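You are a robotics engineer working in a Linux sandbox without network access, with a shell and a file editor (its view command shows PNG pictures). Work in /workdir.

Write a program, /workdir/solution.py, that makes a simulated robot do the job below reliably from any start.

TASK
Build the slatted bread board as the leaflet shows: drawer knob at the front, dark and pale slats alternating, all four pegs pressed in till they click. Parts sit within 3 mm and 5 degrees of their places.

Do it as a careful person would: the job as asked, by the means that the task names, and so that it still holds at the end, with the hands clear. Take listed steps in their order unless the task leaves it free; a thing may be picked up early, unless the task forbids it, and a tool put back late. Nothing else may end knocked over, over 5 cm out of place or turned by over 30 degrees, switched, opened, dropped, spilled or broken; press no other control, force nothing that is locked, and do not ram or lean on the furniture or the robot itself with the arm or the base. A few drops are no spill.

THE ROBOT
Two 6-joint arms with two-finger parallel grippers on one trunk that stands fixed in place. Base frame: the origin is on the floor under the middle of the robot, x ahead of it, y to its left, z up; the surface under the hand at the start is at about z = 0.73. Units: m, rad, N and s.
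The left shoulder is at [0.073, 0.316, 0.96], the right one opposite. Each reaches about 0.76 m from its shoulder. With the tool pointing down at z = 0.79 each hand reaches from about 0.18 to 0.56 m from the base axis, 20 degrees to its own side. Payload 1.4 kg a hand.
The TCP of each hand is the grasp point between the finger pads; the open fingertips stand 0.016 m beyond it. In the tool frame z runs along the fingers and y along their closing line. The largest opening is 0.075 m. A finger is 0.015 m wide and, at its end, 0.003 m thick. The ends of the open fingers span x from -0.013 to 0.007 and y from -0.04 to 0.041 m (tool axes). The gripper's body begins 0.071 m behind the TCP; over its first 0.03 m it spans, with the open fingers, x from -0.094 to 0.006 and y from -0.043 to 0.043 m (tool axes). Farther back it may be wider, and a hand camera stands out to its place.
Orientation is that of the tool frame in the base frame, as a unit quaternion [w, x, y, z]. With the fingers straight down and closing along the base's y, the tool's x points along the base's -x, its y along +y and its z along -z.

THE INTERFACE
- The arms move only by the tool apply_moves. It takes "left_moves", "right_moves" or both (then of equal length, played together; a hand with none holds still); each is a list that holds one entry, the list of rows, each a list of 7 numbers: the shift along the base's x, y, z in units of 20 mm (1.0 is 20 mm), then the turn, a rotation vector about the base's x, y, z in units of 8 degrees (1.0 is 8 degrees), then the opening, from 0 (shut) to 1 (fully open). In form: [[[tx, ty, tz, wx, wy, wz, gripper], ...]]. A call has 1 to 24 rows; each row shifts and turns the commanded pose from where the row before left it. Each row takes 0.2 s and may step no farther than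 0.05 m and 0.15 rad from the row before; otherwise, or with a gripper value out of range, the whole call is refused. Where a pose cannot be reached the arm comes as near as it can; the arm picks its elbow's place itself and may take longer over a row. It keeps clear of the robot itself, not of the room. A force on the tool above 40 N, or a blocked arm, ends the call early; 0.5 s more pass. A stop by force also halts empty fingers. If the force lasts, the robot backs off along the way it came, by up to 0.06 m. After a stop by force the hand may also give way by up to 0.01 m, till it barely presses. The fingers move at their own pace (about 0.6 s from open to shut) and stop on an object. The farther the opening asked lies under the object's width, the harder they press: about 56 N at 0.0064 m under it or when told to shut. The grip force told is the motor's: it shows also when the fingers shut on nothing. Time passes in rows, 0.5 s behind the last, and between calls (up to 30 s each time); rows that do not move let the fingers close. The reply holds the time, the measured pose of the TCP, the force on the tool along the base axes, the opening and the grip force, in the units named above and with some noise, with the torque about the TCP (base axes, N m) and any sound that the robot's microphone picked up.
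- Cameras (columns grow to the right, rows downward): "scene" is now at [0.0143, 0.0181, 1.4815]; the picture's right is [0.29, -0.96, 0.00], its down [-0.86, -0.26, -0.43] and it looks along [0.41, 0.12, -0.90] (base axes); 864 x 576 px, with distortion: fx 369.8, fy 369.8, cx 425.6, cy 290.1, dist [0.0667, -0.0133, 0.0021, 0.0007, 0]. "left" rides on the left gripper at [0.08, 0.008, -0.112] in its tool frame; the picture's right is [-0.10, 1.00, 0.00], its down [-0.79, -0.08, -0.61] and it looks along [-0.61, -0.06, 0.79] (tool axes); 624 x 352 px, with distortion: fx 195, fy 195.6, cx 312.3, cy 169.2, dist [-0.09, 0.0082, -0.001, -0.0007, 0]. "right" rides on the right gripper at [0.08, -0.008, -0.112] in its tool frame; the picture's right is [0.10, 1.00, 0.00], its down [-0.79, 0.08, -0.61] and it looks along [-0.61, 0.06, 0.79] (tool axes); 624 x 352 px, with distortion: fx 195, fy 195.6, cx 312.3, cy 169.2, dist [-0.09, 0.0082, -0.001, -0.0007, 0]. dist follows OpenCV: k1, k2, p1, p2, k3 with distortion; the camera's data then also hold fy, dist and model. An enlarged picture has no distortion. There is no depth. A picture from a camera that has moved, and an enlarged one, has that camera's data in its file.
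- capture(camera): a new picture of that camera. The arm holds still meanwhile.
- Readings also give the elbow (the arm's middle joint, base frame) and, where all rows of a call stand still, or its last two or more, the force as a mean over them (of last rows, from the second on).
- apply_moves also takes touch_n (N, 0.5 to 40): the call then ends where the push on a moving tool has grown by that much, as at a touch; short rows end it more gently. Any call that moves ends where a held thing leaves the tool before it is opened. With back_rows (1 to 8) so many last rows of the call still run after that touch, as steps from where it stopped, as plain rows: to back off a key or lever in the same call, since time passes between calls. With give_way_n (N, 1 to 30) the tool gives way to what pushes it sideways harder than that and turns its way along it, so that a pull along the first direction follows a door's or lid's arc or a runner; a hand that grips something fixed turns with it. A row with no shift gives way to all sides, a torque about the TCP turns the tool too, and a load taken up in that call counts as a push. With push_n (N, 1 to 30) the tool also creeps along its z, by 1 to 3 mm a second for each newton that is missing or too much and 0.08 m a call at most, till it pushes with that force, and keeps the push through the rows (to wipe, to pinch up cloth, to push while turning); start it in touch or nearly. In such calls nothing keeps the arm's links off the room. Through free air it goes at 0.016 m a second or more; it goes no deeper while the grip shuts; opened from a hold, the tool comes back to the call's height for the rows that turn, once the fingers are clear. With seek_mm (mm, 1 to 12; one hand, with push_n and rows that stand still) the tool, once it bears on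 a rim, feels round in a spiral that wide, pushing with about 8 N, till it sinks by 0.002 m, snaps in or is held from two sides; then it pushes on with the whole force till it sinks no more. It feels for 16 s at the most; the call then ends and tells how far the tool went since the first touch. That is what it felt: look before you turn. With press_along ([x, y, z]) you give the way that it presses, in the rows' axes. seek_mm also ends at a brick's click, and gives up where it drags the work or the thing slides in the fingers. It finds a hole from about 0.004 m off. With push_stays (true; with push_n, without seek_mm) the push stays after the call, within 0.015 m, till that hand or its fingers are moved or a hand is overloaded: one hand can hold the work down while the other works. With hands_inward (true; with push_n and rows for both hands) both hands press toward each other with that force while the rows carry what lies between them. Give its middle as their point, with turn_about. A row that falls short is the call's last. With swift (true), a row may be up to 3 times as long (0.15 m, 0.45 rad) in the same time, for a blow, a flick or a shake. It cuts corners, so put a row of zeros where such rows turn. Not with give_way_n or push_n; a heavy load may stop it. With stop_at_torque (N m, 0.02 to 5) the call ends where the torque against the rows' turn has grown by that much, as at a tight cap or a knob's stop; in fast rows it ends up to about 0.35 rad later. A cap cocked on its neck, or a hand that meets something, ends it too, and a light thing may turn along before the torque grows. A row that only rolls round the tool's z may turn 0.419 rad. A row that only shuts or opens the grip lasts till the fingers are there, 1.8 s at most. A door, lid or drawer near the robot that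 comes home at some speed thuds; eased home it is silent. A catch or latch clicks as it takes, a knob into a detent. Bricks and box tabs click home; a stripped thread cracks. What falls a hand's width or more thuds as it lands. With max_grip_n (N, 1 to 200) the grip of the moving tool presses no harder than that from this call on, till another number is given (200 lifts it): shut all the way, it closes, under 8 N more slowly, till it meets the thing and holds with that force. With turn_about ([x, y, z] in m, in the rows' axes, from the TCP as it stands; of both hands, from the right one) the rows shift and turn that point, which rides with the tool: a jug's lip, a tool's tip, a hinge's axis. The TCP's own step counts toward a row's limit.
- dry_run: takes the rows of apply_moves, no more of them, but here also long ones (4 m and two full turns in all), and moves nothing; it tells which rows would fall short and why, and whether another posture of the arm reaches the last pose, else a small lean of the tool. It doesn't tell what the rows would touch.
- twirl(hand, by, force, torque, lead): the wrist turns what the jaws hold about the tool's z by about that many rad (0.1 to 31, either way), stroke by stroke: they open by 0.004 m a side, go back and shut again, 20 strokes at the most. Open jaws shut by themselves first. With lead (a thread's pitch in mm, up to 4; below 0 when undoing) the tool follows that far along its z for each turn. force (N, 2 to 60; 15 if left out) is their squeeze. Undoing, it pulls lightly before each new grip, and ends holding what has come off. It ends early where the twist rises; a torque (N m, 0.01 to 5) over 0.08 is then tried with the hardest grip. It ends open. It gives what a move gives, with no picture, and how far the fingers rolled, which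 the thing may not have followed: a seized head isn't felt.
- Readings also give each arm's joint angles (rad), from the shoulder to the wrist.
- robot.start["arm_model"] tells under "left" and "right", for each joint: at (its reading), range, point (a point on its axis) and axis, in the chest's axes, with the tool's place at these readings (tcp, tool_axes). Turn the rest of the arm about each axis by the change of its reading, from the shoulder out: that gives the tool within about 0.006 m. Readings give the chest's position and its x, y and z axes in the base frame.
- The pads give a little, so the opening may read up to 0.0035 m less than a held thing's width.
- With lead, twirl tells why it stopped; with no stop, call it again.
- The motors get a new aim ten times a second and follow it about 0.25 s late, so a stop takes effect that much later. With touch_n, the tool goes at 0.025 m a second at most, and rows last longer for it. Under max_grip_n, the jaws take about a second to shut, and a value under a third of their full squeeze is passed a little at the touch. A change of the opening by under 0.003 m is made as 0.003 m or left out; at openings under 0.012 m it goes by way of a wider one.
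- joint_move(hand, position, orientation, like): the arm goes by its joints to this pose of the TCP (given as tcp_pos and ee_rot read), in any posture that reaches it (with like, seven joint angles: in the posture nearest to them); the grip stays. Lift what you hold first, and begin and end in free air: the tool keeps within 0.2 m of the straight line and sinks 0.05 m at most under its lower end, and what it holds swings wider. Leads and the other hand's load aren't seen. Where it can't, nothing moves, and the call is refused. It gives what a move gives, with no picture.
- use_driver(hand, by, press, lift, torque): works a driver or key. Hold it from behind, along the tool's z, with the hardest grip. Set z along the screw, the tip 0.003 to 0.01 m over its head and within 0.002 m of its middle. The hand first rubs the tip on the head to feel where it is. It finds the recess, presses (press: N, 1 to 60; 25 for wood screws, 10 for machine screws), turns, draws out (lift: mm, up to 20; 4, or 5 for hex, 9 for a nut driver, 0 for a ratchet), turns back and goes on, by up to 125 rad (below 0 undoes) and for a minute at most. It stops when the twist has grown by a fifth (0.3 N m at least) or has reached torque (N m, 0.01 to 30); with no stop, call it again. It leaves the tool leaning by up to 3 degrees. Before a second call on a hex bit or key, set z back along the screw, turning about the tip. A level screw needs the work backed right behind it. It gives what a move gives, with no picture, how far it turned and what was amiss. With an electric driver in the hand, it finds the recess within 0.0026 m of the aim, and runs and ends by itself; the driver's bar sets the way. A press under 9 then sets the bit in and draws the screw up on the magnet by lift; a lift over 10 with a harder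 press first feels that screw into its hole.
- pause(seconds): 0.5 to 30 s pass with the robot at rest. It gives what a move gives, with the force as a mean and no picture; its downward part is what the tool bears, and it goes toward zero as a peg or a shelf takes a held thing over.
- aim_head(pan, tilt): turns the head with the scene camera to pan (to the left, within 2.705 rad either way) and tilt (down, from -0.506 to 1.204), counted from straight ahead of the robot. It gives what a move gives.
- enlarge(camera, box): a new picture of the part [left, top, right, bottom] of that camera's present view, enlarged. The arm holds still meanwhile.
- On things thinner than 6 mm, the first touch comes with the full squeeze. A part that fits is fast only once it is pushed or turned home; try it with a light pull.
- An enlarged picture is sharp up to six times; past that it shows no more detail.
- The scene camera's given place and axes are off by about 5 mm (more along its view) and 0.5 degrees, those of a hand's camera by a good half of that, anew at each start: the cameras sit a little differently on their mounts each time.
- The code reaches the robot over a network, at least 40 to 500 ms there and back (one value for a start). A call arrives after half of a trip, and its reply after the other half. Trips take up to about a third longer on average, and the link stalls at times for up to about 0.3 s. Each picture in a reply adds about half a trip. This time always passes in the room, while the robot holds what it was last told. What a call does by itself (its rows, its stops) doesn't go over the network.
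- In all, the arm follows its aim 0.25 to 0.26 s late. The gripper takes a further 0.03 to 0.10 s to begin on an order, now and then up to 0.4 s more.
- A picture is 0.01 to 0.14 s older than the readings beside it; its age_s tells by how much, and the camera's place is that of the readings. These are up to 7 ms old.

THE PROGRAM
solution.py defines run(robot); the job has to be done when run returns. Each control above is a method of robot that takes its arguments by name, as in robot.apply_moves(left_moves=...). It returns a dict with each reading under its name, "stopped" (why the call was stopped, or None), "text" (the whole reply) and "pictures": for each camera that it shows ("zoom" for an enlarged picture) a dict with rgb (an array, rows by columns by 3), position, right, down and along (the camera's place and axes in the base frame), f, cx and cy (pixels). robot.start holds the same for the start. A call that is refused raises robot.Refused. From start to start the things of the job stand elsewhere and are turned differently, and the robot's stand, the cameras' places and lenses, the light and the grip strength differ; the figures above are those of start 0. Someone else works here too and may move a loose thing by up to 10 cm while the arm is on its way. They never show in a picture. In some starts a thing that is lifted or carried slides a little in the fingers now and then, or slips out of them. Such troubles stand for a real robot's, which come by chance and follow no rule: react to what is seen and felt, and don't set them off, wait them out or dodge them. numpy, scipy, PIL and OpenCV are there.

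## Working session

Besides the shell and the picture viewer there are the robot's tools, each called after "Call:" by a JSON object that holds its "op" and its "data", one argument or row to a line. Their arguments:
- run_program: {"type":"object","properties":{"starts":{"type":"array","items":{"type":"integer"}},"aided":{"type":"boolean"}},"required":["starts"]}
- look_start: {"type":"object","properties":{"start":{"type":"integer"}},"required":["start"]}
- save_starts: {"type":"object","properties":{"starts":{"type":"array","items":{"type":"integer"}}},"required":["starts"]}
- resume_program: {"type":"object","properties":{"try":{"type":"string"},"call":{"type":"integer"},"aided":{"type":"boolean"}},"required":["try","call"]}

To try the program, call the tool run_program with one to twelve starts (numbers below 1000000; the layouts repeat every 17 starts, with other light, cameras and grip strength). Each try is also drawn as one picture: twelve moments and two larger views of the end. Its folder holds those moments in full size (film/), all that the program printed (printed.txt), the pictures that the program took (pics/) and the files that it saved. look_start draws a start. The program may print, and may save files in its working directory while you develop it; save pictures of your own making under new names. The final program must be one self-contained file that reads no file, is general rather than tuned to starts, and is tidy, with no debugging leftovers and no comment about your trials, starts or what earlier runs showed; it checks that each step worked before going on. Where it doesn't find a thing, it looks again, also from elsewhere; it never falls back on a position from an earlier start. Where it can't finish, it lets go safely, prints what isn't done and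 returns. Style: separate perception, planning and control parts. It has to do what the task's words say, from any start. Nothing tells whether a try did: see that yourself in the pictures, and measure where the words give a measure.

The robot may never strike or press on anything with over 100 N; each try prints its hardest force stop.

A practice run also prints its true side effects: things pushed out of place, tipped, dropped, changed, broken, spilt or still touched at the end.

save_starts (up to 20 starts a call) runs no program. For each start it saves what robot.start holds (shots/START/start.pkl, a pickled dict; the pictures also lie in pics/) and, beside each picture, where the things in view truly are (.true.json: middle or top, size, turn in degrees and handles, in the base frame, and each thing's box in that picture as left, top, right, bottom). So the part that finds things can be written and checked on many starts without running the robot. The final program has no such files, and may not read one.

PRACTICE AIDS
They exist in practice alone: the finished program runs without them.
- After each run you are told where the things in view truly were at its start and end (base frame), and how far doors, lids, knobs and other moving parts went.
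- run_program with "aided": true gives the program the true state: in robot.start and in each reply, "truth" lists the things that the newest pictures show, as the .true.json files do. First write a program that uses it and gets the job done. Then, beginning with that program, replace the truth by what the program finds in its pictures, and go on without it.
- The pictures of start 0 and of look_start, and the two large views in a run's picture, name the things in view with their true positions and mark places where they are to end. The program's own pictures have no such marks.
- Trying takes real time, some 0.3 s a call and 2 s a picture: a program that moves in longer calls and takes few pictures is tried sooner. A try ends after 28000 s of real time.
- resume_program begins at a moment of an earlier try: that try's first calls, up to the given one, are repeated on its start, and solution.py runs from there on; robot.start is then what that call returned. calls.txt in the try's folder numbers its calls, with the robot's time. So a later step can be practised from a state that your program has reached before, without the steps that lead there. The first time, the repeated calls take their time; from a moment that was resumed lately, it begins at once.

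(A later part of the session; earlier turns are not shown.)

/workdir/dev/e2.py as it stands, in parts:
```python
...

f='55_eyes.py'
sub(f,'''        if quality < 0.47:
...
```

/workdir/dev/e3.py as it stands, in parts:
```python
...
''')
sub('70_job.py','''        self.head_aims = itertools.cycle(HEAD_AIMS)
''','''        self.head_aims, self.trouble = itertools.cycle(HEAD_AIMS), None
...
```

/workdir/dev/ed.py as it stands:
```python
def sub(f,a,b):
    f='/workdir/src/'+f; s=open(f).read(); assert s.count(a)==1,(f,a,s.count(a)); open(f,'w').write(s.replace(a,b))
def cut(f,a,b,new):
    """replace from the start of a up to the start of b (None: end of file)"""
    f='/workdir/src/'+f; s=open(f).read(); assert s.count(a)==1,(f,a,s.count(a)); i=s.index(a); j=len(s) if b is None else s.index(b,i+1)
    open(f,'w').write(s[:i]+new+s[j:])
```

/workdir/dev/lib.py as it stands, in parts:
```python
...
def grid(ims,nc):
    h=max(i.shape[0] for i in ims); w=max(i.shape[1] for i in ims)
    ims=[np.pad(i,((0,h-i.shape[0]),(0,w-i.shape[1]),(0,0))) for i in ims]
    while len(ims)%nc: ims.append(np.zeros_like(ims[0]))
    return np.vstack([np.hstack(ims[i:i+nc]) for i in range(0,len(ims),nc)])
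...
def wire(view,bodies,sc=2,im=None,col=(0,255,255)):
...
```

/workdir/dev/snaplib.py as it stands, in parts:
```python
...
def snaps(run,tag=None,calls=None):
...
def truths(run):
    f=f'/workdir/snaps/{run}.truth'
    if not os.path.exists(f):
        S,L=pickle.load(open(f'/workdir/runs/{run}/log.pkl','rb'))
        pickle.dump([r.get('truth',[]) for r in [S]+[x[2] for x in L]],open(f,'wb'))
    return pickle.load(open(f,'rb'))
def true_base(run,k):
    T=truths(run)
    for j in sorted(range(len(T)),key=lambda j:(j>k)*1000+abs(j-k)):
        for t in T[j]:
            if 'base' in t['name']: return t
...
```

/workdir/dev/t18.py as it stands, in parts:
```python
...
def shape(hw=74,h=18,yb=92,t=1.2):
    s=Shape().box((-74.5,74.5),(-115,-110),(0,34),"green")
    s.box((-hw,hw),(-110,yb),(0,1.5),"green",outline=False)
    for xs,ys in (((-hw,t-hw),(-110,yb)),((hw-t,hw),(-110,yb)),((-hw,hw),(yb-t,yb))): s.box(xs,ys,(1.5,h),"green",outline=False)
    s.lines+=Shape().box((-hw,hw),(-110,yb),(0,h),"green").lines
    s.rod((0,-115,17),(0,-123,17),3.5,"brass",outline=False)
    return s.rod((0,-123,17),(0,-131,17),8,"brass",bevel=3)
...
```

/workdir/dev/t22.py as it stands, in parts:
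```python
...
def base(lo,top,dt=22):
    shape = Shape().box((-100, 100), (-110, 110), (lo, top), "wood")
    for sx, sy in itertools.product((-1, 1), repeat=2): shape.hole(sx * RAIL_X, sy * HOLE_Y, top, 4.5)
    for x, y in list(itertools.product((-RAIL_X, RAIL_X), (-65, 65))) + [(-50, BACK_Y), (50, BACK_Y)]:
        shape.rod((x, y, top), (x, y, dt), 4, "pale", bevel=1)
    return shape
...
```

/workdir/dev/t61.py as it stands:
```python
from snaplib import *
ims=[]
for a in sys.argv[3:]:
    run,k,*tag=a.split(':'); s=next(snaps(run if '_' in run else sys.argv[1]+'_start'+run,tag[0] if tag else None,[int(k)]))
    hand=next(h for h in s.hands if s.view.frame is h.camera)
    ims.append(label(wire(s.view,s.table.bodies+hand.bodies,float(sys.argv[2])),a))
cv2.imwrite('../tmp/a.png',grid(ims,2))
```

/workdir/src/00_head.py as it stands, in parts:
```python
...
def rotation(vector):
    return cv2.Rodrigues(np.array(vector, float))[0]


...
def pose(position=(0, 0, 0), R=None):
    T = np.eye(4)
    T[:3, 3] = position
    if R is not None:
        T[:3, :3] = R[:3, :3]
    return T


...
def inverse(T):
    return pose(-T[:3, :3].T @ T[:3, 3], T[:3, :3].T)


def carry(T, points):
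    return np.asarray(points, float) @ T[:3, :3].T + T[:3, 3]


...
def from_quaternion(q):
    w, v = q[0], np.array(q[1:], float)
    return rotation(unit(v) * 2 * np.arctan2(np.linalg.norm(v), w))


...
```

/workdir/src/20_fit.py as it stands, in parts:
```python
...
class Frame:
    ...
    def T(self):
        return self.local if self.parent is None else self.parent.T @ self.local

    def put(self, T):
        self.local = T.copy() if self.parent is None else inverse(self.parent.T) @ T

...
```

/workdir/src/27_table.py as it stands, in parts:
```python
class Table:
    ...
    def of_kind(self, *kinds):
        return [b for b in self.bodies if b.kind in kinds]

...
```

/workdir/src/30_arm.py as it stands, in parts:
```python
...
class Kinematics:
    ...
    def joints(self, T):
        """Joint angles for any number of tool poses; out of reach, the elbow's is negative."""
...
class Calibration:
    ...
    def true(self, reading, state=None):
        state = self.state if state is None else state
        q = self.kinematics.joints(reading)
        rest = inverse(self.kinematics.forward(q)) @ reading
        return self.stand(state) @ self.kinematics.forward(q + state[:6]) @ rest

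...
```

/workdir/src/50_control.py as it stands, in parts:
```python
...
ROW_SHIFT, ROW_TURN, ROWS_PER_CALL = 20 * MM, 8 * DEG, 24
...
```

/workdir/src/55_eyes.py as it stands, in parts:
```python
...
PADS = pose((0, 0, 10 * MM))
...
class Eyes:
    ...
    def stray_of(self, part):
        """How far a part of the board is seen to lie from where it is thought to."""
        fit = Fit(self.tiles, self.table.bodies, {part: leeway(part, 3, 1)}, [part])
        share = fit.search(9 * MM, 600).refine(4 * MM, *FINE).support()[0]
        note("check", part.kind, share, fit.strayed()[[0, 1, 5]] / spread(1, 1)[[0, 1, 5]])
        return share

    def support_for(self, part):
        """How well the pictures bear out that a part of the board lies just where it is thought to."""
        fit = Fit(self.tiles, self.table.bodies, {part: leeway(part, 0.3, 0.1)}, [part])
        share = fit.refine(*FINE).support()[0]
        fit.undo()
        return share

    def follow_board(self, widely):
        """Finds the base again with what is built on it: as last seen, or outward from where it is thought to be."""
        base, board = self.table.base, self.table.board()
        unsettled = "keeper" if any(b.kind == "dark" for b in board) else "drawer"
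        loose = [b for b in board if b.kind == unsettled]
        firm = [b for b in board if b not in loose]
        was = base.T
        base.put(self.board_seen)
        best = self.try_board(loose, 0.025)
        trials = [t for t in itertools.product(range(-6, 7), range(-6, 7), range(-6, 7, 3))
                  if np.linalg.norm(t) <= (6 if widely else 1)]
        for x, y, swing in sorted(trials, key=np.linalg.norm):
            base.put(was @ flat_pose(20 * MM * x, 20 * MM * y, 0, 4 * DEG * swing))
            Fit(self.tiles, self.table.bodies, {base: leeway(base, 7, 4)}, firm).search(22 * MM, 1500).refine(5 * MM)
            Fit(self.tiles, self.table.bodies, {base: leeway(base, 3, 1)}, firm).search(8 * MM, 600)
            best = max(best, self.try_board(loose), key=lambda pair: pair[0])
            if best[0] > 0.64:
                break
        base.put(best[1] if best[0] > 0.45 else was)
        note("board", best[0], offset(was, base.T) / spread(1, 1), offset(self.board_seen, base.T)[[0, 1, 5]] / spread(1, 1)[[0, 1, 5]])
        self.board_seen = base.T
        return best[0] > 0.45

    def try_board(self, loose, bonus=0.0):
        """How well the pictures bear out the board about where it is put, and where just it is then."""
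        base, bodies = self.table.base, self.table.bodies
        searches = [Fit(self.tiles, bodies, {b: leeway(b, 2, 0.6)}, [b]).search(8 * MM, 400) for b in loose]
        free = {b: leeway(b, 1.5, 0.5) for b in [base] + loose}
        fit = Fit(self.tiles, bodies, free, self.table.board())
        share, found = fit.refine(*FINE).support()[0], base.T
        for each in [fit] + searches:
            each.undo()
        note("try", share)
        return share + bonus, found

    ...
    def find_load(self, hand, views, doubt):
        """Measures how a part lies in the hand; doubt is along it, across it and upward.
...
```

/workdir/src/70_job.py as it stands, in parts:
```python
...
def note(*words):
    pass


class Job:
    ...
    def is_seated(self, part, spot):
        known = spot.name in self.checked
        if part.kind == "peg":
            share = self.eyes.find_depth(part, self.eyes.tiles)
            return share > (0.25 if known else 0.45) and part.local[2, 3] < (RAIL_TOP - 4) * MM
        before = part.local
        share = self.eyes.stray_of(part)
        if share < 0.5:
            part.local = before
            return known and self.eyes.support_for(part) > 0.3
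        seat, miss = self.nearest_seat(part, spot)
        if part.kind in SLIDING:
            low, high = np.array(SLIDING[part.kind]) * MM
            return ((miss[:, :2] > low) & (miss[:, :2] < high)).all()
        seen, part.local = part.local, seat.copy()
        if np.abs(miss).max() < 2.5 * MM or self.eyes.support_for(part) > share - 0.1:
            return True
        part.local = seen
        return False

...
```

```bash
cd /workdir/dev && cat > _t.py <<'E'
from snaplib import *
ims=[]
for s in snaps('fb_012_start38'):
    if s.k<540: continue
    d=s.table.of_kind('drawer')[0]; B=true_base('012_start38',s.k)
    tr={t['name'][:6]+str(i):((np.array(t['centre'])-B['centre'])*1e3).round()[:2].tolist()+[t['yaw']] for i,t in enumerate(truths('012_start38')[s.k]) if t['name'][:6] in('crumb ','keeper')}
    print(s.k,B['centre'],B['yaw'],(d.local[:2,3]*1e3).round(1),d.parent is not None,tr)
    if s.k==595: ims.append(wire(s.tiles[1 if len(s.tiles)>1 else 0],s.table.bodies,1.5)); ims.append(wire(s.tiles[2 if len(s.tiles)>1 else 0],s.table.bodies,1.5))
cv2.imwrite('../tmp/a.png',grid(ims,2))
E
python _t.py
```

```text
591 [0.393, 0.176, 0.741] -90.0 [-1.3 -0.2] True {'crumb 4': [-19.0, 2.0, -90.0], 'keeper12': [2.0, -88.0, -90.0], 'keeper13': [-1.0, 87.0, 90.0]}
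595 [0.393, 0.176, 0.741] -90.0 [395.1 180.8] False {'crumb 4': [-19.0, 2.0, -90.0], 'keeper12': [2.0, -88.0, -90.0], 'keeper13': [-1.0, 87.0, 90.0]}
613 [0.393, 0.176, 0.741] -90.0 [-1.  -0.2] True {'crumb 4': [-18.0, 2.0, -90.0], 'keeper12': [2.0, -88.0, -90.0], 'keeper13': [-1.0, 87.0, 90.0]}
617 [0.393, 0.176, 0.741] -90.0 [396.  179.9] False {'crumb 4': [-18.0, 2.0, -90.0], 'keeper12': [2.0, -88.0, -90.0], 'keeper13': [-1.0, 87.0, 90.0]}
635 [0.393, 0.176, 0.741] -90.0 [-0.5 -0.7] True {'crumb 4': [-18.0, 0.0, -90.0], 'keeper12': [2.0, -88.0, -90.0], 'keeper13': [0.0, 87.0, 90.0]}
648 [0.393, 0.176, 0.741] -90.0 [-1.3  1.5] True {'crumb 4': [-18.0, 0.0, -90.0], 'keeper12': [2.0, -89.0, -89.0], 'keeper13': [0.0, 87.0, 90.0]}
780 [0.393, 0.176, 0.741] -90.0 [-0.2  1.5] True {'crumb 4': [-18.0, 0.0, -90.0], 'keeper12': [0.0, -88.0, -90.0], 'keeper13': [0.0, 88.0, 90.0]}
862 [0.393, 0.176, 0.741] -90.0 [-0.6  1.4] True {'crumb 4': [-18.0, 0.0, -90.0], 'keeper12': [0.0, -88.0, -90.0], 'keeper13': [0.0, 88.0, 90.0]}
```

```bash
cd /workdir/dev && cat > _e.py <<'E'
from ed import *
Y='55_eyes.py'
sub(Y,'best = self.try_board(loose, 0.025)','best = unmoved = self.try_board(loose)')
sub(Y,'''            if best[0] > 0.64:
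                break
        base.put(best[1] if best[0] > 0.45 else was)
''','''            if best[0] > 0.62:
                break
        base.put(was if best[0] <= 0.45 else unmoved[1] if unmoved[0] > best[0] - 0.05 else best[1])
''')
sub(Y,'loose, bonus=0.0)','loose)')
sub(Y,'''        note("try", share)
        return share + bonus, found''','''        note("try", share)
        return share, found''')
J='70_job.py'
sub(J,'''        before = part.local
        share = self.eyes.stray_of(part)
        if share < 0.5:
            part.local = before
            return known and self.eyes.support_for(part) > 0.3
''','''        before, unmoved = part.local, self.eyes.support_for(part)
        share = self.eyes.stray_of(part)
        if share < 0.5 or (known and unmoved > share - 0.1):
            part.local = before
            return known and unmoved > 0.3
''')
E
python _e.py; grep -n "dark slat 7" ../runs/013_start63/notes.txt | head; sed -n '/^2[0-9][0-9] .*dark slat 7/,+50p' ../runs/013_start63/notes.txt | head -64 | cut -c1-160
```

```text
136:222 390 MOVE dark slat 7 left 1.14 0 False w 12.00 p 10.00
211:330 596 MOVE dark slat 7 left 2.01 0 False w 12.00 p 10.00
231:359 649 MOVE dark slat 7 left 6.56 8 False w 12.00 p 5.00
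253:387 705 MOVE dark slat 7 left 5.46 8 False w 12.00 p 5.00
222 390 MOVE dark slat 7 left 1.14 0 False w 12.00 p 10.00
224 395 seen dark 0.85 0.81 [ 0.  -0.1  0.  -0.  -0.   0.1]
226 398 seen dark 0.93 0.93 [-0.2 -0.   0.  -0.  -0.  -0. ]
228 401 shut 11.00 [ 0.4 -0.4 -0.4  0.3  0.1  0. ]
230 404 held 1.00 [30] [ 0.2 -0.1 -0.  -0.1  0.1  0.2]
233 413 seen base 0.92 0.92 [-0.  -0.6 -0.   0.  -0.  -0.1]
234 413 second [  0.8 871. ] [0.1 0.7 0.9]
234 413 held 0.95 [29 76] [-0.9  0.2  0.9  0.1  0.1  0. ]
236 416 seen base 0.88 0.87 [ 0.4 -0.7  0.  -0.  -0.  -0.1]
237 416 second [  0.8 863. ] [0.3 1.4 0.8]
237 416 held 0.85 [35 70] [-0.2 -0.   0.1 -0.1  0.3  0.1]
240 422 aimed [ 0.4 -0.4 -0.3 -0.  -0.4 -0.2]
242 429 felt [-0.3 -1.6  1.8 -0.5 -1.6  3.7]
243 429 gate 2.30 [-0.6 -3.2  1.2 -1.  -3.2  2.6 -0.9 -3.3  2.4]
246 434 seen base 0.90 0.90 [ 0.1  0.2 -0.   0.   0.   0.1]
247 434 second [  0.8 885. ] [0.5 1.2 0.6]
247 434 held 0.91 [21 70] [-0.2  0.1 -0.2  0.  -1.5  0.1]
250 439 seen base 0.88 0.88 [-0.4 -0.  -0.  -0.  -0.  -0. ]
251 439 second [  0.8 863. ] [0.  1.2 0.9]
251 439 held 0.79 [34 71] [ 0.   0.1 -0.2 -0.1 -0.1 -0. ]
252 442 aimed [-0.2 -0.3  0.4 -0.1 -0.3  0.6]
254 450 felt [-0.6 -1.2  2.2 -1.4 -1.3  2.9]
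255 450 gate 2.60 [-0.5 -2.3  1.1 -1.1 -2.3  1.9 -1.1 -2.4  1.8]
257 455 MOVE dark slat 5 left 0.04 0 False w 12.00 p 0.00
260 464 seen dark 0.82 0.82 [-0.  -0.4  0.  -0.  -0.   0. ]
262 466 seen dark 0.87 0.87 [-0.   0.2  0.  -0.  -0.  -0. ]
264 470 shut 10.90 [ 0.3 -0.1 -0.   0.1 -0.  -0.2]
266 472 held 1.00 [25] [-0.6  0.   0.  -0.  -0.1 -0.3]
269 482 seen base 0.86 0.86 [-0.2  0.5 -0.   0.   0.   0.1]
270 482 second [  0.8 762. ] [-0.   0.7  1.6]
270 482 held 0.88 [23 73] [-0.4 -0.  -0.1  0.  -0.3  0.2]
272 485 seen base 0.78 0.78 [ 0.  -0.3  0.   0.  -0.  -0.1]
273 485 second [  0.8 750. ] [-0.1  0.9  1.5]
273 485 held 0.81 [23 77] [ 0.  -0.   0.1 -0.1  0.4  0.2]
276 491 aimed [ 0.2 -0.6 -0.1 -0.4 -0.6 -0.2]
278 498 felt [ 0.6  0.4 -0.6  1.4  0.4 -0.5]
279 498 gate 2.30 [ 0.8 -1.2 -0.9  0.9 -1.1 -0.1  1.  -1.2 -0.2]
281 502 MOVE dark slat 3 left 0.04 0 False w 12.00 p 0.00
284 511 seen dark 0.86 0.86 [ 0.3 -0.   0.  -0.  -0.   0.1]
286 513 seen dark 0.82 0.82 [-0.1 -0.   0.  -0.  -0.  -0.1]
288 517 shut 10.90 [-0.   0.  -0.5 -0.1  0.   0. ]
290 519 held 1.00 [24] [ 0.6 -0.1 -0.   0.  -0.   0.1]
293 528 seen base 0.76 0.76 [-0.1  0.7 -0.   0.   0.  -0. ]
294 528 second [  0.7 630. ] [-0.4 -0.   0.3]
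294 528 held 0.85 [25 47] [-0.2  0.3  1.   0.   0.3 -0.1]
296 533 seen base 0.76 0.76 [-0.2  0.2 -0.   0.   0.  -0. ]
297 533 second [  0.7 597. ] [-0.5 -0.2  0.4]
297 533 held 0.76 [26 46] [ 0.   0.   0.9  0.1 -0.6 -0. ]
299 538 aimed [ 0.4 -0.3 -0.3 -0.1 -0.3 -0.2]
301 545 felt [0.4 0.4 1.4 1.4 0.4 0.8]
302 545 gate 2.30 [ 0.2 -0.9  1.1  0.3 -0.9  0.8  0.4 -0.8  0.9]
```

```bash
cd /workdir/dev && cat t53.py | head -20; python t53.py 013_start63 "dark slat" 240 243 252 255 258 329 352 358 2>&1 | cut -c1-200; sed -n '/^32[5-9] /,/^359 /p' ../runs/013_start63/notes.txt | cut -c1-130; python t61.py 013 1.3 63:237:find_load 63:243 63:255 63:247:find_load 2>&1 | tail -3
```

```text
# truth of named things relative to the base (base frame: x right, y back)
from lib import *
run,name=sys.argv[1:3]; calls=[]
for a in sys.argv[3:]: calls+=list(range(int(a.split('-')[0]),int(a.split('-')[-1])+1))
S,L=pickle.load(open(f'/workdir/runs/{run}/log.pkl','rb')); B=None
for k,r in enumerate([S]+[x[2] for x in L]):
    for t in r.get('truth',[]):
        if 'base' in t['name']: B=t
    if k in calls:
        yaw=(B['yaw']+90+90)%180-180; R=rotation(UP*yaw*DEG)
        out=[]
        for t in r.get('truth',[]):
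            if name in t['name']:
                p=(np.array(t['centre'])-np.r_[B['centre'][:2],0.73])@R*1e3
                if name=='base': p=np.array(t['centre'])*1e3
                if name=='base' or np.abs(p[:2]).max()<float(os.environ.get('R',140)): out.append('(%.0f %.0f %.0f) y%.0f t%d'%(*p,(t['yaw']-(yaw if name!='base' else 0)+90)%180-90,t['tilt']))
        print(k,L[k-1][0][:5],*out,r.get('heard') or '',r.get('stopped') or '')
240 apply (4 76 64) y-1 t17  
243 enlar (3 76 49) y-1 t4  
252 apply (4 76 65) y-1 t17  
255 enlar (3 76 49) y-1 t4  
258 apply (3 76 49) y-1 t4  
329 enlar (2 75 49) y-2 t4 (2 26 42) y-1 t0 (1 -26 42) y0 t0 (0 -78 42) y-1 t0  
352 apply (4 76 49) y-2 t4 (2 26 42) y-1 t0 (1 -26 42) y0 t0 (0 -78 42) y-1 t0  
358 enlar (4 76 49) y-2 t4 (2 26 42) y-1 t0 (1 -26 42) y0 t0 (0 -78 42) y-1 t0  
326 596 board 0.78 [-0.1 -0.3  0.   0.   0.  -0.1]
326 596 check drawer 0.73 [0.1 0.3 0.3]
326 596 check dark 0.99 [-2.   1.1  1.2]
326 596 check dark 0.98 [ 0.  -1.  -0.2]
326 596 check dark 0.97 [-0.1 -0.   0. ]
326 596 check dark 0.95 [-0.1  0.  -0.2]
326 596 SETBACK a part isn't in its place
330 596 board 0.89 [-0.3  0.   0.   0.  -0.  -0. ]
330 596 check drawer 0.73 [ 0.5 -0.1 -0. ]
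330 596 MOVE dark slat 7 left 2.01 0 False w 12.00 p 10.00
332 608 seen dark 0.89 0.89 [ 3.6 -0.5  0.   0.   0.  -2.8]
334 611 seen dark 0.98 0.98 [ 0.6 -0.3 -0.   0.   0.  -0.3]
336 615 shut 10.90 [-0.4  0.3 -0.3  0.1  0.1  0.1]
338 617 held 0.94 [17] [-0.6 -0.2 -0.1  0.  -0.4 -0.1]
340 620 seen base 0.89 0.89 [-0.3  0.2 -0.   0.  -0.   0.2]
341 620 second [   0.8 1149. ] [-0.  -0.4  0.5]
341 620 held 0.90 [18 71] [-0.2  0.5  1.2 -0.  -2.   0.9]
344 626 seen base 0.88 0.88 [ 0.1 -0.2 -0.  -0.  -0.  -0.1]
345 626 second [   0.8 1123. ] [-0.  -0.2  0.3]
345 626 held 0.84 [31 65] [ 0.   0.1  0.6 -0.1 -0.  -0. ]
348 632 aimed [-0.   0.4 -0.5 -0.4  0.4 -0.8]
350 640 felt [ 0.3 -1.4  1.  -0.6 -1.4  2.8]
351 640 gate 2.30 [ 0.2 -3.2  0.2 -0.5 -3.2  1.3 -0.5 -3.3  1.5]
355 649 board 0.80 [ 0.4 -0.2  0.   0.   0.  -0. ]
355 649 check drawer 0.73 [-0.5  0.3 -0. ]
355 649 check dark 0.94 [-2.2 -0.7  1.3]
355 649 SETBACK a part isn't in its place
359 649 board 0.89 [-0.3  0.1 -0.   0.   0.   0. ]
    run,k,*tag=a.split(':'); s=next(snaps(run if '_' in run else sys.argv[1]+'_start'+run,tag[0] if tag else None,[int(k)]))
                               ~~~~^^^^^^^^^^^^^^^^^^^^^^^^^^^^^^^^^^^^^^^^^^^^^^^^^^^^^^^^^^^^^^^^^^^^^^^^^^^^^^^^^^^^^^^^^
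StopIteration
```

```bash
cd /workdir/dev && cat > _t.py <<'E'
from snaplib import *
ims=[]
for s in snaps('013_start63','find_load find_part',[237,246,247]):
    if s.tag=='find_load':
        hand,views,doubt=s.args; s.eyes.find_load(hand,views,doubt); part=hand.load
        print(s.k,'grip',(inverse(part.local)@PADS)[:3,3]*1e3,'in base',carry(inverse(s.table.base.T),part.centre)*1e3,'pads',carry(inverse(s.table.base.T)@hand.frame.T,PADS[:3,3])*1e3,'cam',carry(inverse(s.table.base.T),hand.camera.T[:3,3])*1e3)
        for v in views: ims.append(wire(v,s.table.bodies+hand.bodies,900/v.rgb.shape[1]))
cv2.imwrite('../tmp/a.png',grid(ims,2))
E
python _t.py; python t53.py 013_start63 "dark slat" 234 237 240 241 242 243 244 247 251 252 253 254 255
```

```text
237 grip [  0.06 -30.71   8.21] in base [ 0.13 78.24 63.68] pads [-30.62  77.22  64.53] cam [-134.81   56.67  164.95]
247 grip [  0.18 -30.49   8.35] in base [ 2.36 76.54 75.62] pads [-28.21  76.01  75.25] cam [-134.57   57.09  173.69]
234 enlar (-1 79 79) y0 t17  
237 enlar (-0 77 66) y0 t17  
240 apply (4 76 64) y-1 t17  
241 apply (3 76 53) y-1 t6  
242 apply (3 76 49) y-1 t4  
243 enlar (3 76 49) y-1 t4  
244 apply (3 76 72) y-1 t4  
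247 enlar (3 75 78) y-2 t18  
251 enlar (3 75 67) y-1 t17  
252 apply (4 76 65) y-1 t17  
253 apply (2 76 52) y-1 t7  
254 apply (3 76 49) y-1 t4  
255 enlar (3 76 49) y-1 t4  
```

View /workdir/tmp/a.png

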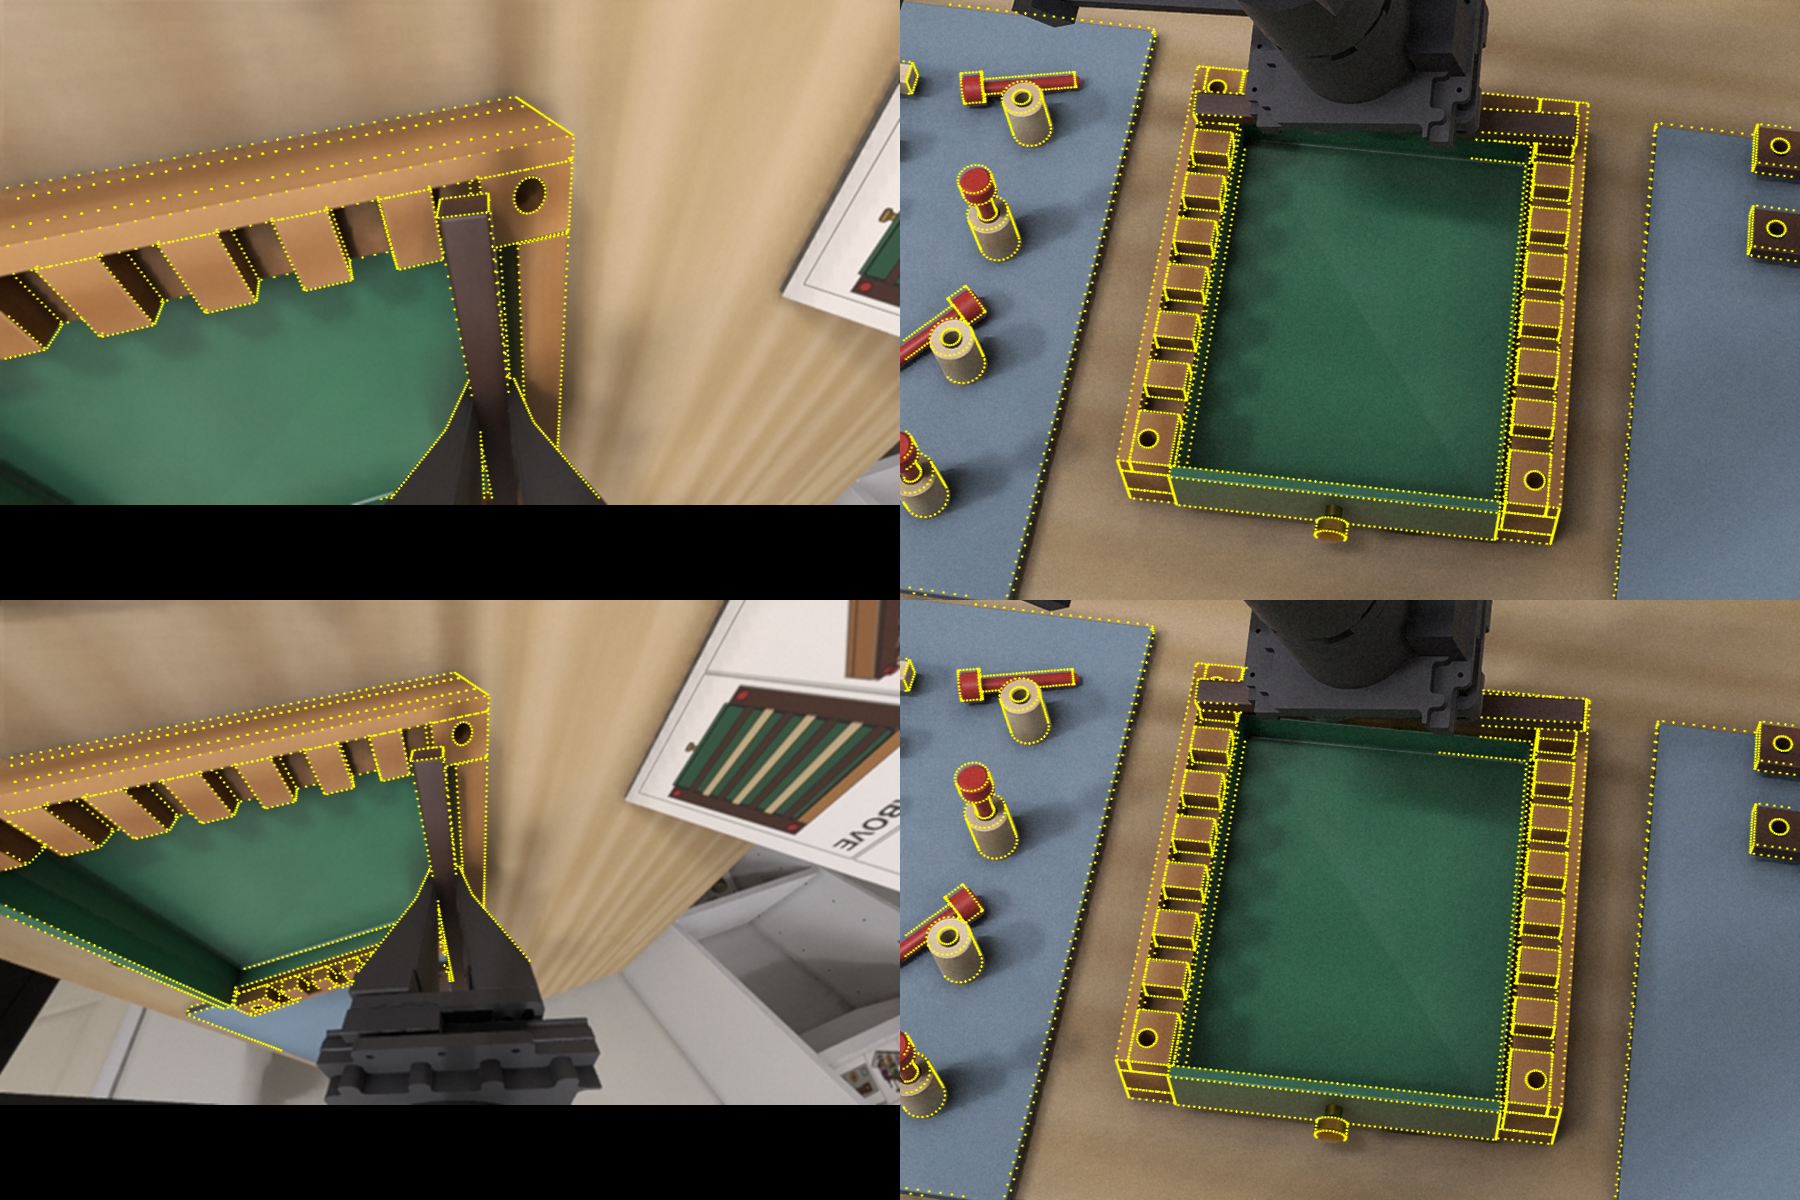

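```bash
cd /workdir/dev && cat t71.py; cat > t91.py <<'E'
from snaplib import *
run=sys.argv[1]; S,L=pickle.load(open(f'/workdir/runs/{run}/log.pkl','rb'))
for s in snaps(run,'is_below'):
    hand=s.args[0]; part=hand.load
    if part.kind not in('dark','pale'): continue
    base=s.table.base.T; cmd=hand.command; out=[]
    for k in range(s.k,s.k-3,-1):
        n,kw,r=L[k-1]
        if n!='apply_moves': break
        rd=pose(r[hand.side+'_tcp_pos'],from_quaternion(r[hand.side+'_ee_rot']))
        f=lambda T:carry(inverse(base)@hand.model.true(T)@part.local,(0,0,0.006))*1e3
        t=min([t for t in r.get('truth',[]) if 'slat' in t['name']],key=lambda t:np.linalg.norm(t['centre']-part.centre),default=None); B=true_base(run,k)
        tr=(np.array(t['centre'])-np.r_[B['centre'][:2],0.73])@base[:3,:3]*1e3
        out.append('cmd %s read %s true %s t%d F%s'%(f(cmd).round(1),(f(rd)-f(cmd)).round(1),(tr-f(cmd)).round(1),t['tilt'],(np.array(r[hand.side+'_wrist_force'])@base[:3,:3]).round()))
        for row in kw[hand.side+'_moves'][0][::-1]:
            cmd=pose(cmd[:3,3]-np.array(row[:3])*ROW_SHIFT,rotation(-np.array(row[3:6])*ROW_TURN)@cmd[:3,:3])
    print(s.k,hand.side,hand.model.kinematics.joints(hand.reading).round(2)); print('    '+'\n    '.join(out[::-1]))
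E
python t91.py 013_start63 | head -40
```

```text
# slat gates: truth before/after the lead, along = toward the first end
from snaplib import *
for run in sys.argv[1:]:
    T=truths(run); notes=open(f'/workdir/runs/{run}/notes.txt').read().split('\n')
    for s in snaps(run,'is_below'):
        hand,goal=s.args[0],s.args[1]; part=hand.load
        if part.kind not in('dark','pale'): continue
        seat=inverse(s.table.base.T)@goal; end=np.sign(carry(inverse(s.table.base.T),hand.camera.T[:3,3])[0]-carry(inverse(s.table.base.T),hand.frame.T[:3,3])[0])
        ka=max(int(l.split()[0]) for l in notes if ' aimed ' in l and int(l.split()[0])<=s.k)
        out=[]
        for k in (ka,s.k):
            B=true_base(run,k); yaw=(B['yaw']+180)%180-180; R=rotation(UP*yaw*DEG)
            c=[((np.array(t['centre'])-np.r_[B['centre'][:2],0.73])@R*1e3,t) for t in T[k] if t['name']==NAME[part.kind]]
            p,t=min(c,key=lambda x:abs(x[0][1]-seat[1,3]*1e3)+abs(x[0][0]))
            out.append((p[0]*end,p[1]-seat[1,3]*1e3,p[2]-42,(t['yaw']-yaw+90)%180-90,t['tilt']))
        bad=out[1][2]>2
        if bad or os.environ.get('ALL'): print(run[-2:],s.k,hand.side[0],'%+d'%end,'y%d'%(seat[1,3]*1e3),'|',*['%.0f %.0f %.0f y%.1f t%d |'%o for o in out],'q',np.round(hand.model.kinematics.joints(hand.reading)[[0,2,3,4,5]],1),'BAD' if bad else '')
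242 left [-0.45  0.93  1.    1.13  0.18  1.1 ]
    cmd [ 2.2 78.7 61.7] read [ 0.2  0.1 -0.1] true [ 1.2 -2.8  2.3] t17 F[ 0. -2. -1.]
    cmd [-2.  74.5 46.6] read [2.7 2.8 3.6] true [4.4 1.4 6.4] t6 F[-1. -2.  2.]
    cmd [ 0.  78.  40.5] read [ 1.5 -0.4  4.2] true [ 2.4 -2.   8.5] t4 F[-3. -4.  4.]
254 left [-0.46  0.94  0.97  1.16  0.15  1.09]
    cmd [ 2.1 78.5 62.1] read [ 0.2 -0.1  0.3] true [ 1.3 -2.6  2.9] t17 F[-1.  0.  1.]
    cmd [-2.  74.5 46.6] read [2.4 3.3 1.9] true [3.4 1.5 5.4] t7 F[-1. -2.  1.]
    cmd [ 0.  78.  40.5] read [ 1.2 -1.   4.1] true [ 2.4 -2.   8.5] t4 F[-1. -2.  6.]
278 left [-0.57  0.87  1.15  1.13  0.01  0.97]
    cmd [ 2.3 26.5 61.8] read [ 0.3 -0.1 -0.1] true [ 0.5 -2.6  2.2] t17 F[-1.  0.  1.]
    cmd [-2.  22.5 46.6] read [1.3 3.9 1.8] true [2.8 2.5 3.4] t6 F[ 2.  2. -1.]
    cmd [ 0.  26.  40.5] read [-0.4  1.   1. ] true [ 1.9 -0.   2.5] t1 F[-3. -3.  1.]
301 left [-0.66  0.75  1.37  1.04 -0.01  0.88]
    cmd [  2.1 -25.3  61.7] read [ 0.1  0.1 -0.1] true [ 0.2 -0.8 -1.7] t16 F[ 1.  1. -1.]
    cmd [ -2.  -29.5  46.6] read [1.  3.8 0.5] true [ 2.3  3.5 -0.6] t5 F[ 2.  3. -1.]
    cmd [  0.  -26.   40.5] read [-0.4  0.8  2.6] true [ 1.3 -0.   1.5] t1 F[-1. -2.  4.]
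321 left [-0.75  0.64  1.57  0.96  0.    0.8 ]
    cmd [  2.2 -77.3  62.1] read [0.2 0.1 0.2] true [ 0.6 -0.8 -0.1] t16 F[-0. -0.  1.]
    cmd [ -2.  -81.5  46.6] read [0.  3.4 0.7] true [1.8 2.4 0.4] t5 F[-1. -1.  0.]
    cmd [  0.  -78.   40.5] read [-0.4  0.6  1.3] true [ 1.8 -0.1  1.5] t0 F[-2. -2.  2.]
350 left [-0.43  0.93  1.01  1.15  0.14  1.13]
    cmd [ 1.8 78.5 61.5] read [-0.2 -0.1 -0.3] true [ 0.5 -3.5  2.4] t17 F[-1. -1. -1.]
    cmd [-2.  74.5 46.6] read [1.2 3.2 2.9] true [3.2 0.5 6.3] t6 F[-1. -2.  1.]
    cmd [ 0.  78.  40.5] read [ 1.4 -0.2  3.4] true [ 3.3 -2.   8.4] t4 F[-2. -3.  3.]
378 left [-0.54  1.14  0.64  1.43 -0.09  1.02]
    cmd [ 2.  78.9 61.7] read [ 0.1  0.3 -0.1] true [ 1.3 -2.8  2.2] t17 F[-1. -2.  1.]
    cmd [-2.  74.5 46.6] read [1.2 2.3 1.6] true [2.3 1.6 4.3] t5 F[-2. -1.  2.]
    cmd [ 0.  78.  40.5] read [-1.1 -0.4  3.9] true [ 0.3 -1.9  7.4] t4 F[1. 1. 7.]
406 left [-0.53  1.11  0.7   1.4  -0.09  1.03]
    cmd [ 2.2 78.7 62.2] read [0.2 0.1 0.3] true [ 0.9 -3.6  3.7] t16 F[-1. -1. -0.]
    cmd [-2.  74.5 46.6] read [0.4 3.5 0. ] true [3.  0.6 4.2] t6 F[-3. -4.  3.]
    cmd [ 0.  78.  40.5] read [-0.1 -0.2  3. ] true [ 2.  -2.9  8.3] t4 F[-3. -3.  5.]
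```

```bash
cd /workdir/dev && cat > t92.py <<'E'
from snaplib import *
run=sys.argv[1]; S,L=pickle.load(open(f'/workdir/runs/{run}/log.pkl','rb'))
notes=open(f'/workdir/runs/{run}/notes.txt').read().split('\n')
for s in snaps(run,'is_below'):
    hand=s.args[0]; part=hand.load
    if part.kind not in('dark','pale'): continue
    ka=max(int(l.split()[0]) for l in notes if ' aimed ' in l and int(l.split()[0])<=s.k)
    base=s.table.base.T; cmd=hand.command; out=[]; seat=(inverse(base)@s.args[1])[:3,3]*1e3
    end=np.sign(carry(inverse(base),hand.camera.T[:3,3])[0]-carry(inverse(base),hand.frame.T[:3,3])[0])
    for k in range(s.k,ka-1,-1):
        n,kw,r=L[k-1]
        f=lambda T:carry(inverse(base)@hand.model.true(T)@part.local,(0,0,0.006))*1e3
        t=min([t for t in r.get('truth',[]) if 'slat' in t['name']],key=lambda t:np.linalg.norm(t['centre']-part.centre),default=None); B=true_base(run,k)
        tr=(np.array(t['centre'])-np.r_[B['centre'][:2],0.73])@base[:3,:3]*1e3
        out.append((f(cmd),tr,t['tilt']))
        if n=='apply_moves':
          for row in kw[hand.side+'_moves'][0][::-1]:
            cmd=pose(cmd[:3,3]-np.array(row[:3])*ROW_SHIFT,rotation(-np.array(row[3:6])*ROW_TURN)@cmd[:3,:3])
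    side=np.sign(out[1][0][1]-seat[1]); m=np.array([end,side,1]); e=(out[-1][1]-out[-1][0])*m; fin=(out[0][1]-seat-(0,0,6))*m
    gate=[l for l in notes if l.startswith('%d '%(s.k+1)) and ' gate ' in l]
    print(run[-2:],s.k,hand.side[0],'y%3d end%+d side%+d'%(seat[1],end,side),'err %5.1f %5.1f %5.1f t%d'%(*e,out[-1][2]),'fin %5.1f %5.1f %5.1f t%d'%(*fin,out[0][2]),'BAD' if fin[2]>2 else '')
E
ls ../snaps/013_*.pkl | xargs -n1 basename | sed 's/.pkl//' | xargs -P2 -n1 python t92.py > ../tmp/o0 2>&1; grep -c . ../tmp/o0; grep BAD ../tmp/o0; python - <<'E'
import numpy as np
R=[l.split() for l in open('/workdir/tmp/o0') if ' err ' in l]
for sd in ('side+1','side-1'):
  for bad in (0,1):
    v=np.array([[float(x) for x in r[r.index('err')+1:r.index('err')+4]] for r in R if sd in r and (r[-1]=='BAD')==bad])
    if len(v): print(sd,bad,len(v),v.mean(0).round(1),v.std(0).round(1),v.min(0),v.max(0))
E
```

```text
102
52 239 l y-25 end-1 side-1 err   0.5  -0.4   0.1 t16 fin   0.6  -3.0  12.0 t2 BAD
52 272 l y-77 end-1 side-1 err  -0.9  -1.3   0.1 t16 fin   0.0  -2.0  12.0 t1 BAD
52 308 l y 52 end-1 side-1 err   0.5  -0.3  -0.6 t16 fin   1.5  -1.1   6.0 t4 BAD
52 320 l y 51 end-1 side-1 err   1.6  -0.6  -1.6 t16 fin   1.4  -2.1  12.0 t1 BAD
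52 380 l y-52 end-1 side-1 err   0.5  -0.5  -0.5 t16 fin   0.6  -2.0  12.0 t1 BAD
55 259 l y 25 end+1 side-1 err   0.5   0.6   0.3 t16 fin   0.3   0.0   2.0 t1 BAD
55 306 l y-77 end-1 side-1 err   1.0  -0.2  -0.1 t16 fin   2.1  -2.0  12.0 t1 BAD
55 451 l y-52 end-1 side+1 err   2.3   0.8   0.5 t74 fin   1.3   0.1   2.1 t90 BAD
55 462 l y-52 end-1 side-1 err   0.1  -0.5   1.1 t107 fin  -1.0  -3.1  12.1 t92 BAD
56 218 l y 78 end-1 side-1 err   1.5   2.5   1.6 t17 fin  -0.8   0.9   7.0 t4 BAD
57 226 l y 26 end-1 side-1 err   1.2   0.4  -0.5 t17 fin   1.1  -2.1  12.0 t1 BAD
57 261 l y-25 end-1 side-1 err   1.6  -0.7  -0.7 t16 fin   0.8  -2.0   6.0 t4 BAD
57 274 l y-26 end-1 side+1 err   0.5   0.5   0.5 t17 fin   0.9   0.0   2.0 t1 BAD
59 195 l y 25 end-1 side-1 err   0.2  -0.4  -0.5 t17 fin   1.2  -2.0  12.0 t1 BAD
59 206 l y 25 end-1 side-1 err   1.3  -0.5  -0.3 t17 fin   0.3  -2.0  12.0 t1 BAD
59 218 l y 25 end-1 side-1 err   1.2  -0.5  -1.5 t16 fin   0.2  -1.0   6.0 t4 BAD
59 231 l y 25 end-1 side-1 err   0.4  -0.4  -1.1 t17 fin   1.2  -3.0  12.0 t2 BAD
59 265 l y 25 end-1 side-1 err   1.4  -1.6  -1.0 t16 fin   1.3  -4.0  12.0 t2 BAD
59 301 l y-25 end-1 side-1 err   1.8  -0.7  -0.9 t17 fin   1.7  -3.0  12.0 t2 BAD
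59 334 l y-77 end-1 side-1 err   1.1  -0.9   0.4 t16 fin   0.9  -3.0  12.1 t1 BAD
59 392 l y  0 end-1 side-1 err   0.9  -0.7  -0.6 t17 fin   1.0  -3.0  12.0 t1 BAD
59 427 l y-52 end-1 side-1 err   1.4  -0.4   0.3 t16 fin   1.2  -4.0  12.0 t2 BAD
63 242 l y 77 end-1 side-1 err  -1.2   2.8   2.3 t17 fin  -2.4   2.0   7.0 t4 BAD
63 254 l y 77 end-1 side-1 err  -1.3   2.6   2.9 t17 fin  -2.4   2.0   7.0 t4 BAD
63 350 l y 77 end-1 side-1 err  -0.5   3.5   2.4 t17 fin  -3.3   2.0   6.9 t4 BAD
63 378 l y 77 end-1 side-1 err  -1.3   2.8   2.2 t17 fin  -0.3   1.9   5.9 t4 BAD
63 406 l y 77 end-1 side-1 err  -0.9   3.6   3.7 t16 fin  -2.0   2.9   6.8 t4 BAD
64 265 l y 26 end-1 side-1 err   1.6  -0.4  -0.5 t16 fin  -0.0  -1.1   6.0 t4 BAD
64 345 l y 52 end-1 side-1 err   1.4  -0.3   0.2 t16 fin  -0.9  -3.1  12.0 t1 BAD
64 403 l y-51 end-1 side-1 err   1.5  27.0 -19.9 t0 fin   1.6  -0.0   2.0 t2 BAD
65 229 l y 77 end-1 side-1 err  -0.2   2.6   1.5 t17 fin  -1.0   2.0   7.0 t4 BAD
65 344 l y 51 end-1 side-1 err   0.9   0.5  -0.4 t16 fin   1.5  -2.1   6.0 t4 BAD
65 355 l y 52 end-1 side-1 err   1.4  -0.5  -0.7 t16 fin   1.4  -2.1   6.0 t4 BAD
65 416 l y-52 end-1 side-1 err   0.5   0.6   0.2 t16 fin   1.5  -2.1  12.0 t1 BAD
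65 429 l y-51 end-1 side-1 err  -0.2   0.2   0.1 t17 fin   0.5  -1.0   6.0 t4 BAD
66 252 l y 25 end-1 side-1 err  -0.9  -0.2  -1.8 t17 fin   0.7  -3.1  12.0 t1 BAD
66 265 l y 25 end-1 side-1 err   0.1  -1.3  -1.5 t17 fin  -0.2  -2.0   6.0 t4 BAD
66 278 l y 25 end-1 side-1 err   0.7  -1.4  -2.6 t16 fin   0.6  -5.1  12.0 t1 BAD
66 372 l y 51 end-1 side-1 err   0.1  -0.6  -0.2 t16 fin  -3.0  -2.0   6.9 t4 BAD
side+1 0 16 [ 0.7  0.8 -0.2] [0.7 0.8 0.8] [-0.9 -0.5 -1.5] [1.8 1.8 1.1]
side+1 1 2 [1.4 0.6 0.5] [0.9 0.2 0. ] [0.5 0.5 0.5] [2.3 0.8 0.5]
side-1 0 47 [ 0.7 -1.3 -1.1] [0.8 6.4 5. ] [ -1.4 -25.5 -19.8] [2.1 2.7 2.2]
side-1 1 37 [ 0.5  0.9 -0.5] [0.9 4.6 3.5] [ -1.3  -1.6 -19.9] [ 1.8 27.   3.7]
```

```bash
cd /workdir/dev && python t91.py 013_start59 | head -44; grep -n "CORNER_FIRST =" -A4 ../runs/012_start35/solution.py
```

```text
171 left [-0.47  0.96  0.94  1.2   0.13  1.13]
    cmd [ 2.1 78.2 61.4] read [ 0.1 -0.4 -0.4] true [-1.  -2.2  1.6] t17 F[-0. -0. -1.]
    cmd [-2.  74.5 46.6] read [0.1 4.2 1.4] true [1.  2.5 3.4] t6 F[-0. -2. -0.]
    cmd [-0.  78.  40.5] read [-0.4  1.4  1.9] true [0.  0.  3.5] t2 F[-1. -2. -1.]
195 left [-0.59  0.88  1.1   1.22 -0.03  1.02]
    cmd [ 2.  26.7 61.5] read [-0.   0.1 -0.3] true [-0.2  0.4 -0.5] t17 F[-2. -2.  0.]
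    cmd [-2.  22.5 46.6] read [1.1 4.  5.8] true [0.8 5.5 6.4] t6 F[ 1. -3.  8.]
    cmd [-0.  26.  40.5] read [-0.8  0.4 11.2] true [-1.2  2.  13.5] t1 F[-1. -3. 17.]
206 left [-0.59  0.88  1.11  1.21 -0.03  1.02]
    cmd [ 2.1 26.5 62.3] read [ 0.  -0.1  0.5] true [-1.3  0.5 -0.3] t17 F[-1. -2.  0.]
    cmd [-2.  22.5 46.6] read [0.8 4.7 6.3] true [1.7 5.5 6.4] t7 F[ 1. -3. 11.]
    cmd [-0.  26.  40.5] read [-1.4  1.3 11.2] true [-0.3  2.  13.5] t1 F[-0. -4. 21.]
218 left [-0.59  0.88  1.11  1.2  -0.02  1.01]
    cmd [ 2.9 27.5 61.5] read [-0.1 -0.1 -0.3] true [-1.2  0.5 -1.5] t16 F[-2. -1.  0.]
    cmd [-3.  20.6 47.5] read [2.3 4.8 3. ] true [1.8 5.4 3.5] t10 F[-3. -1.  5.]
    cmd [-0.  26.  40.5] read [-1.1  0.2  6. ] true [-0.2  1.   7.5] t4 F[-1. -3. 11.]
231 left [-0.6   0.9   1.07  1.24 -0.06  1.02]
    cmd [ 3.2 27.6 62. ] read [0.2 0.  0.2] true [-0.4  0.4 -1.1] t17 F[ 0.  1. -0.]
    cmd [-3.  20.6 47.5] read [0.7 6.3 6. ] true [1.8 7.4 5.5] t11 F[ 1. -4.  9.]
    cmd [-0.  26.  40.5] read [-2.2  1.9 11.6] true [-1.2  3.  13.5] t2 F[ 1. -2. 21.]
265 left [-0.62  0.92  1.02  1.26 -0.04  0.98]
    cmd [ 2.1 26.4 62. ] read [ 0.1 -0.2  0.1] true [-1.4  1.6 -1. ] t16 F[ 0.  0. -0.]
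    cmd [-2.  22.5 46.6] read [1.2 5.2 6.1] true [0.7 6.5 7.4] t7 F[ 1. -2. 11.]
    cmd [-0.  26.  40.5] read [-0.7  2.  11.6] true [-1.3  4.  13.5] t2 F[ 1. -2. 19.]
279 left [-0.63  0.94  1.02  1.25 -0.04  0.98]
    cmd [ 1.7 26.8 61.6] read [-0.3  0.2 -0.2] true [-1.   0.3 -1.6] t16 F[-0.  0.  1.]
    cmd [-2.  22.5 46.6] read [0.5 2.3 0.8] true [0.7 2.5 0.4] t6 F[-0. -1.  0.]
    cmd [-0.  26.  40.5] read [-1.2 -0.5  3. ] true [-1.3  0.   2.5] t1 F[-1. -1.  3.]
301 left [-0.68  0.74  1.35  1.11 -0.05  0.92]
    cmd [  2.2 -25.7  61.9] read [ 0.2 -0.3  0.1] true [-1.8  0.7 -0.9] t17 F[-1. -0.  1.]
    cmd [ -2.  -29.5  46.6] read [1.5 4.1 5.9] true [1.3 5.5 6.4] t7 F[ 0. -3. 13.]
    cmd [ -0.  -26.   40.5] read [-0.9  0.5 11.2] true [-1.7  3.  13.5] t2 F[ 1. -3. 23.]
312 left [-0.68  0.79  1.31  1.14 -0.02  0.93]
    cmd [  2.2 -26.6  61.6] read [ 0.1  0.  -0.3] true [-1.8  1.6 -0.5] t16 F[-1. -2. -0.]
    cmd [ -2.  -22.5  46.6] read [ 2.8 -2.6 -0.6] true [ 0.4 -3.5 -0.6] t6 F[ 3.  3. -1.]
    cmd [ -0.  -26.   40.5] read [ 1.6 -0.2  0.8] true [-0.6  0.   1.5] t1 F[-1. -2.  4.]
334 left [-0.7   0.54  1.68  0.92  0.05  0.9 ]
    cmd [  2.2 -76.9  61.7] read [ 0.2  0.5 -0.1] true [-1.1  0.9  0.4] t16 F[ 0.  0. -0.]
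    cmd [ -2.  -81.5  46.6] read [1.6 4.4 5.5] true [1.1 5.5 6.5] t6 F[-0. -3. 14.]
    cmd [ -0.  -78.   40.5] read [-0.5  0.6 10.3] true [-0.9  3.  13.5] t1 F[-0. -3. 28.]
347 left [-0.69  0.58  1.66  0.93  0.07  0.91]
    cmd [  2.  -78.4  62. ] read [-0.1  0.2  0.2] true [-0.9  1.4 -0.9] t17 F[ 0. -1. -1.]
    cmd [ -2.  -74.5  46.6] read [ 2.6 -2.3 -0.2] true [ 1.  -2.5 -0.6] t6 F[ 3.  1. -1.]
    cmd [ -0.  -78.   40.5] read [1.2 0.5 1.2] true [-1.   1.   1.5] t1 F[1. 2. 7.]
1966:CORNER_FIRST = [(-2.5, -2.5, 1.5, 2, 16, 0), (-2.5, -2.5, -5.5, 2, 16, 0), (-2.5, 3, -5.5, 2, 16, 0),
1967-                (-2.5, 3, -5.5, 0, 16, 0), (3.5, 3, -6, 0, 16, 0), (3.5, 2.5, -6.5, 0, 14, 1.2),
1968-                (3.5, 2.5, -7, 0, 11, -1.2), (3, 2, -7.5, 0, 7, 1.2), (3, 2, -8, 0, 3, -1.2),
1969-                (1, 1, -9, 0, 0, 0), (0, 0, -13.5, 0, 0, 0)]
1970-RIM_FIRST = [(-2.2, 0, 1.5, 0, 14, 0), (-2.2, 0, -3, 0, 14, 0), (3.5, 0, -3, 0, 14, 0),
```

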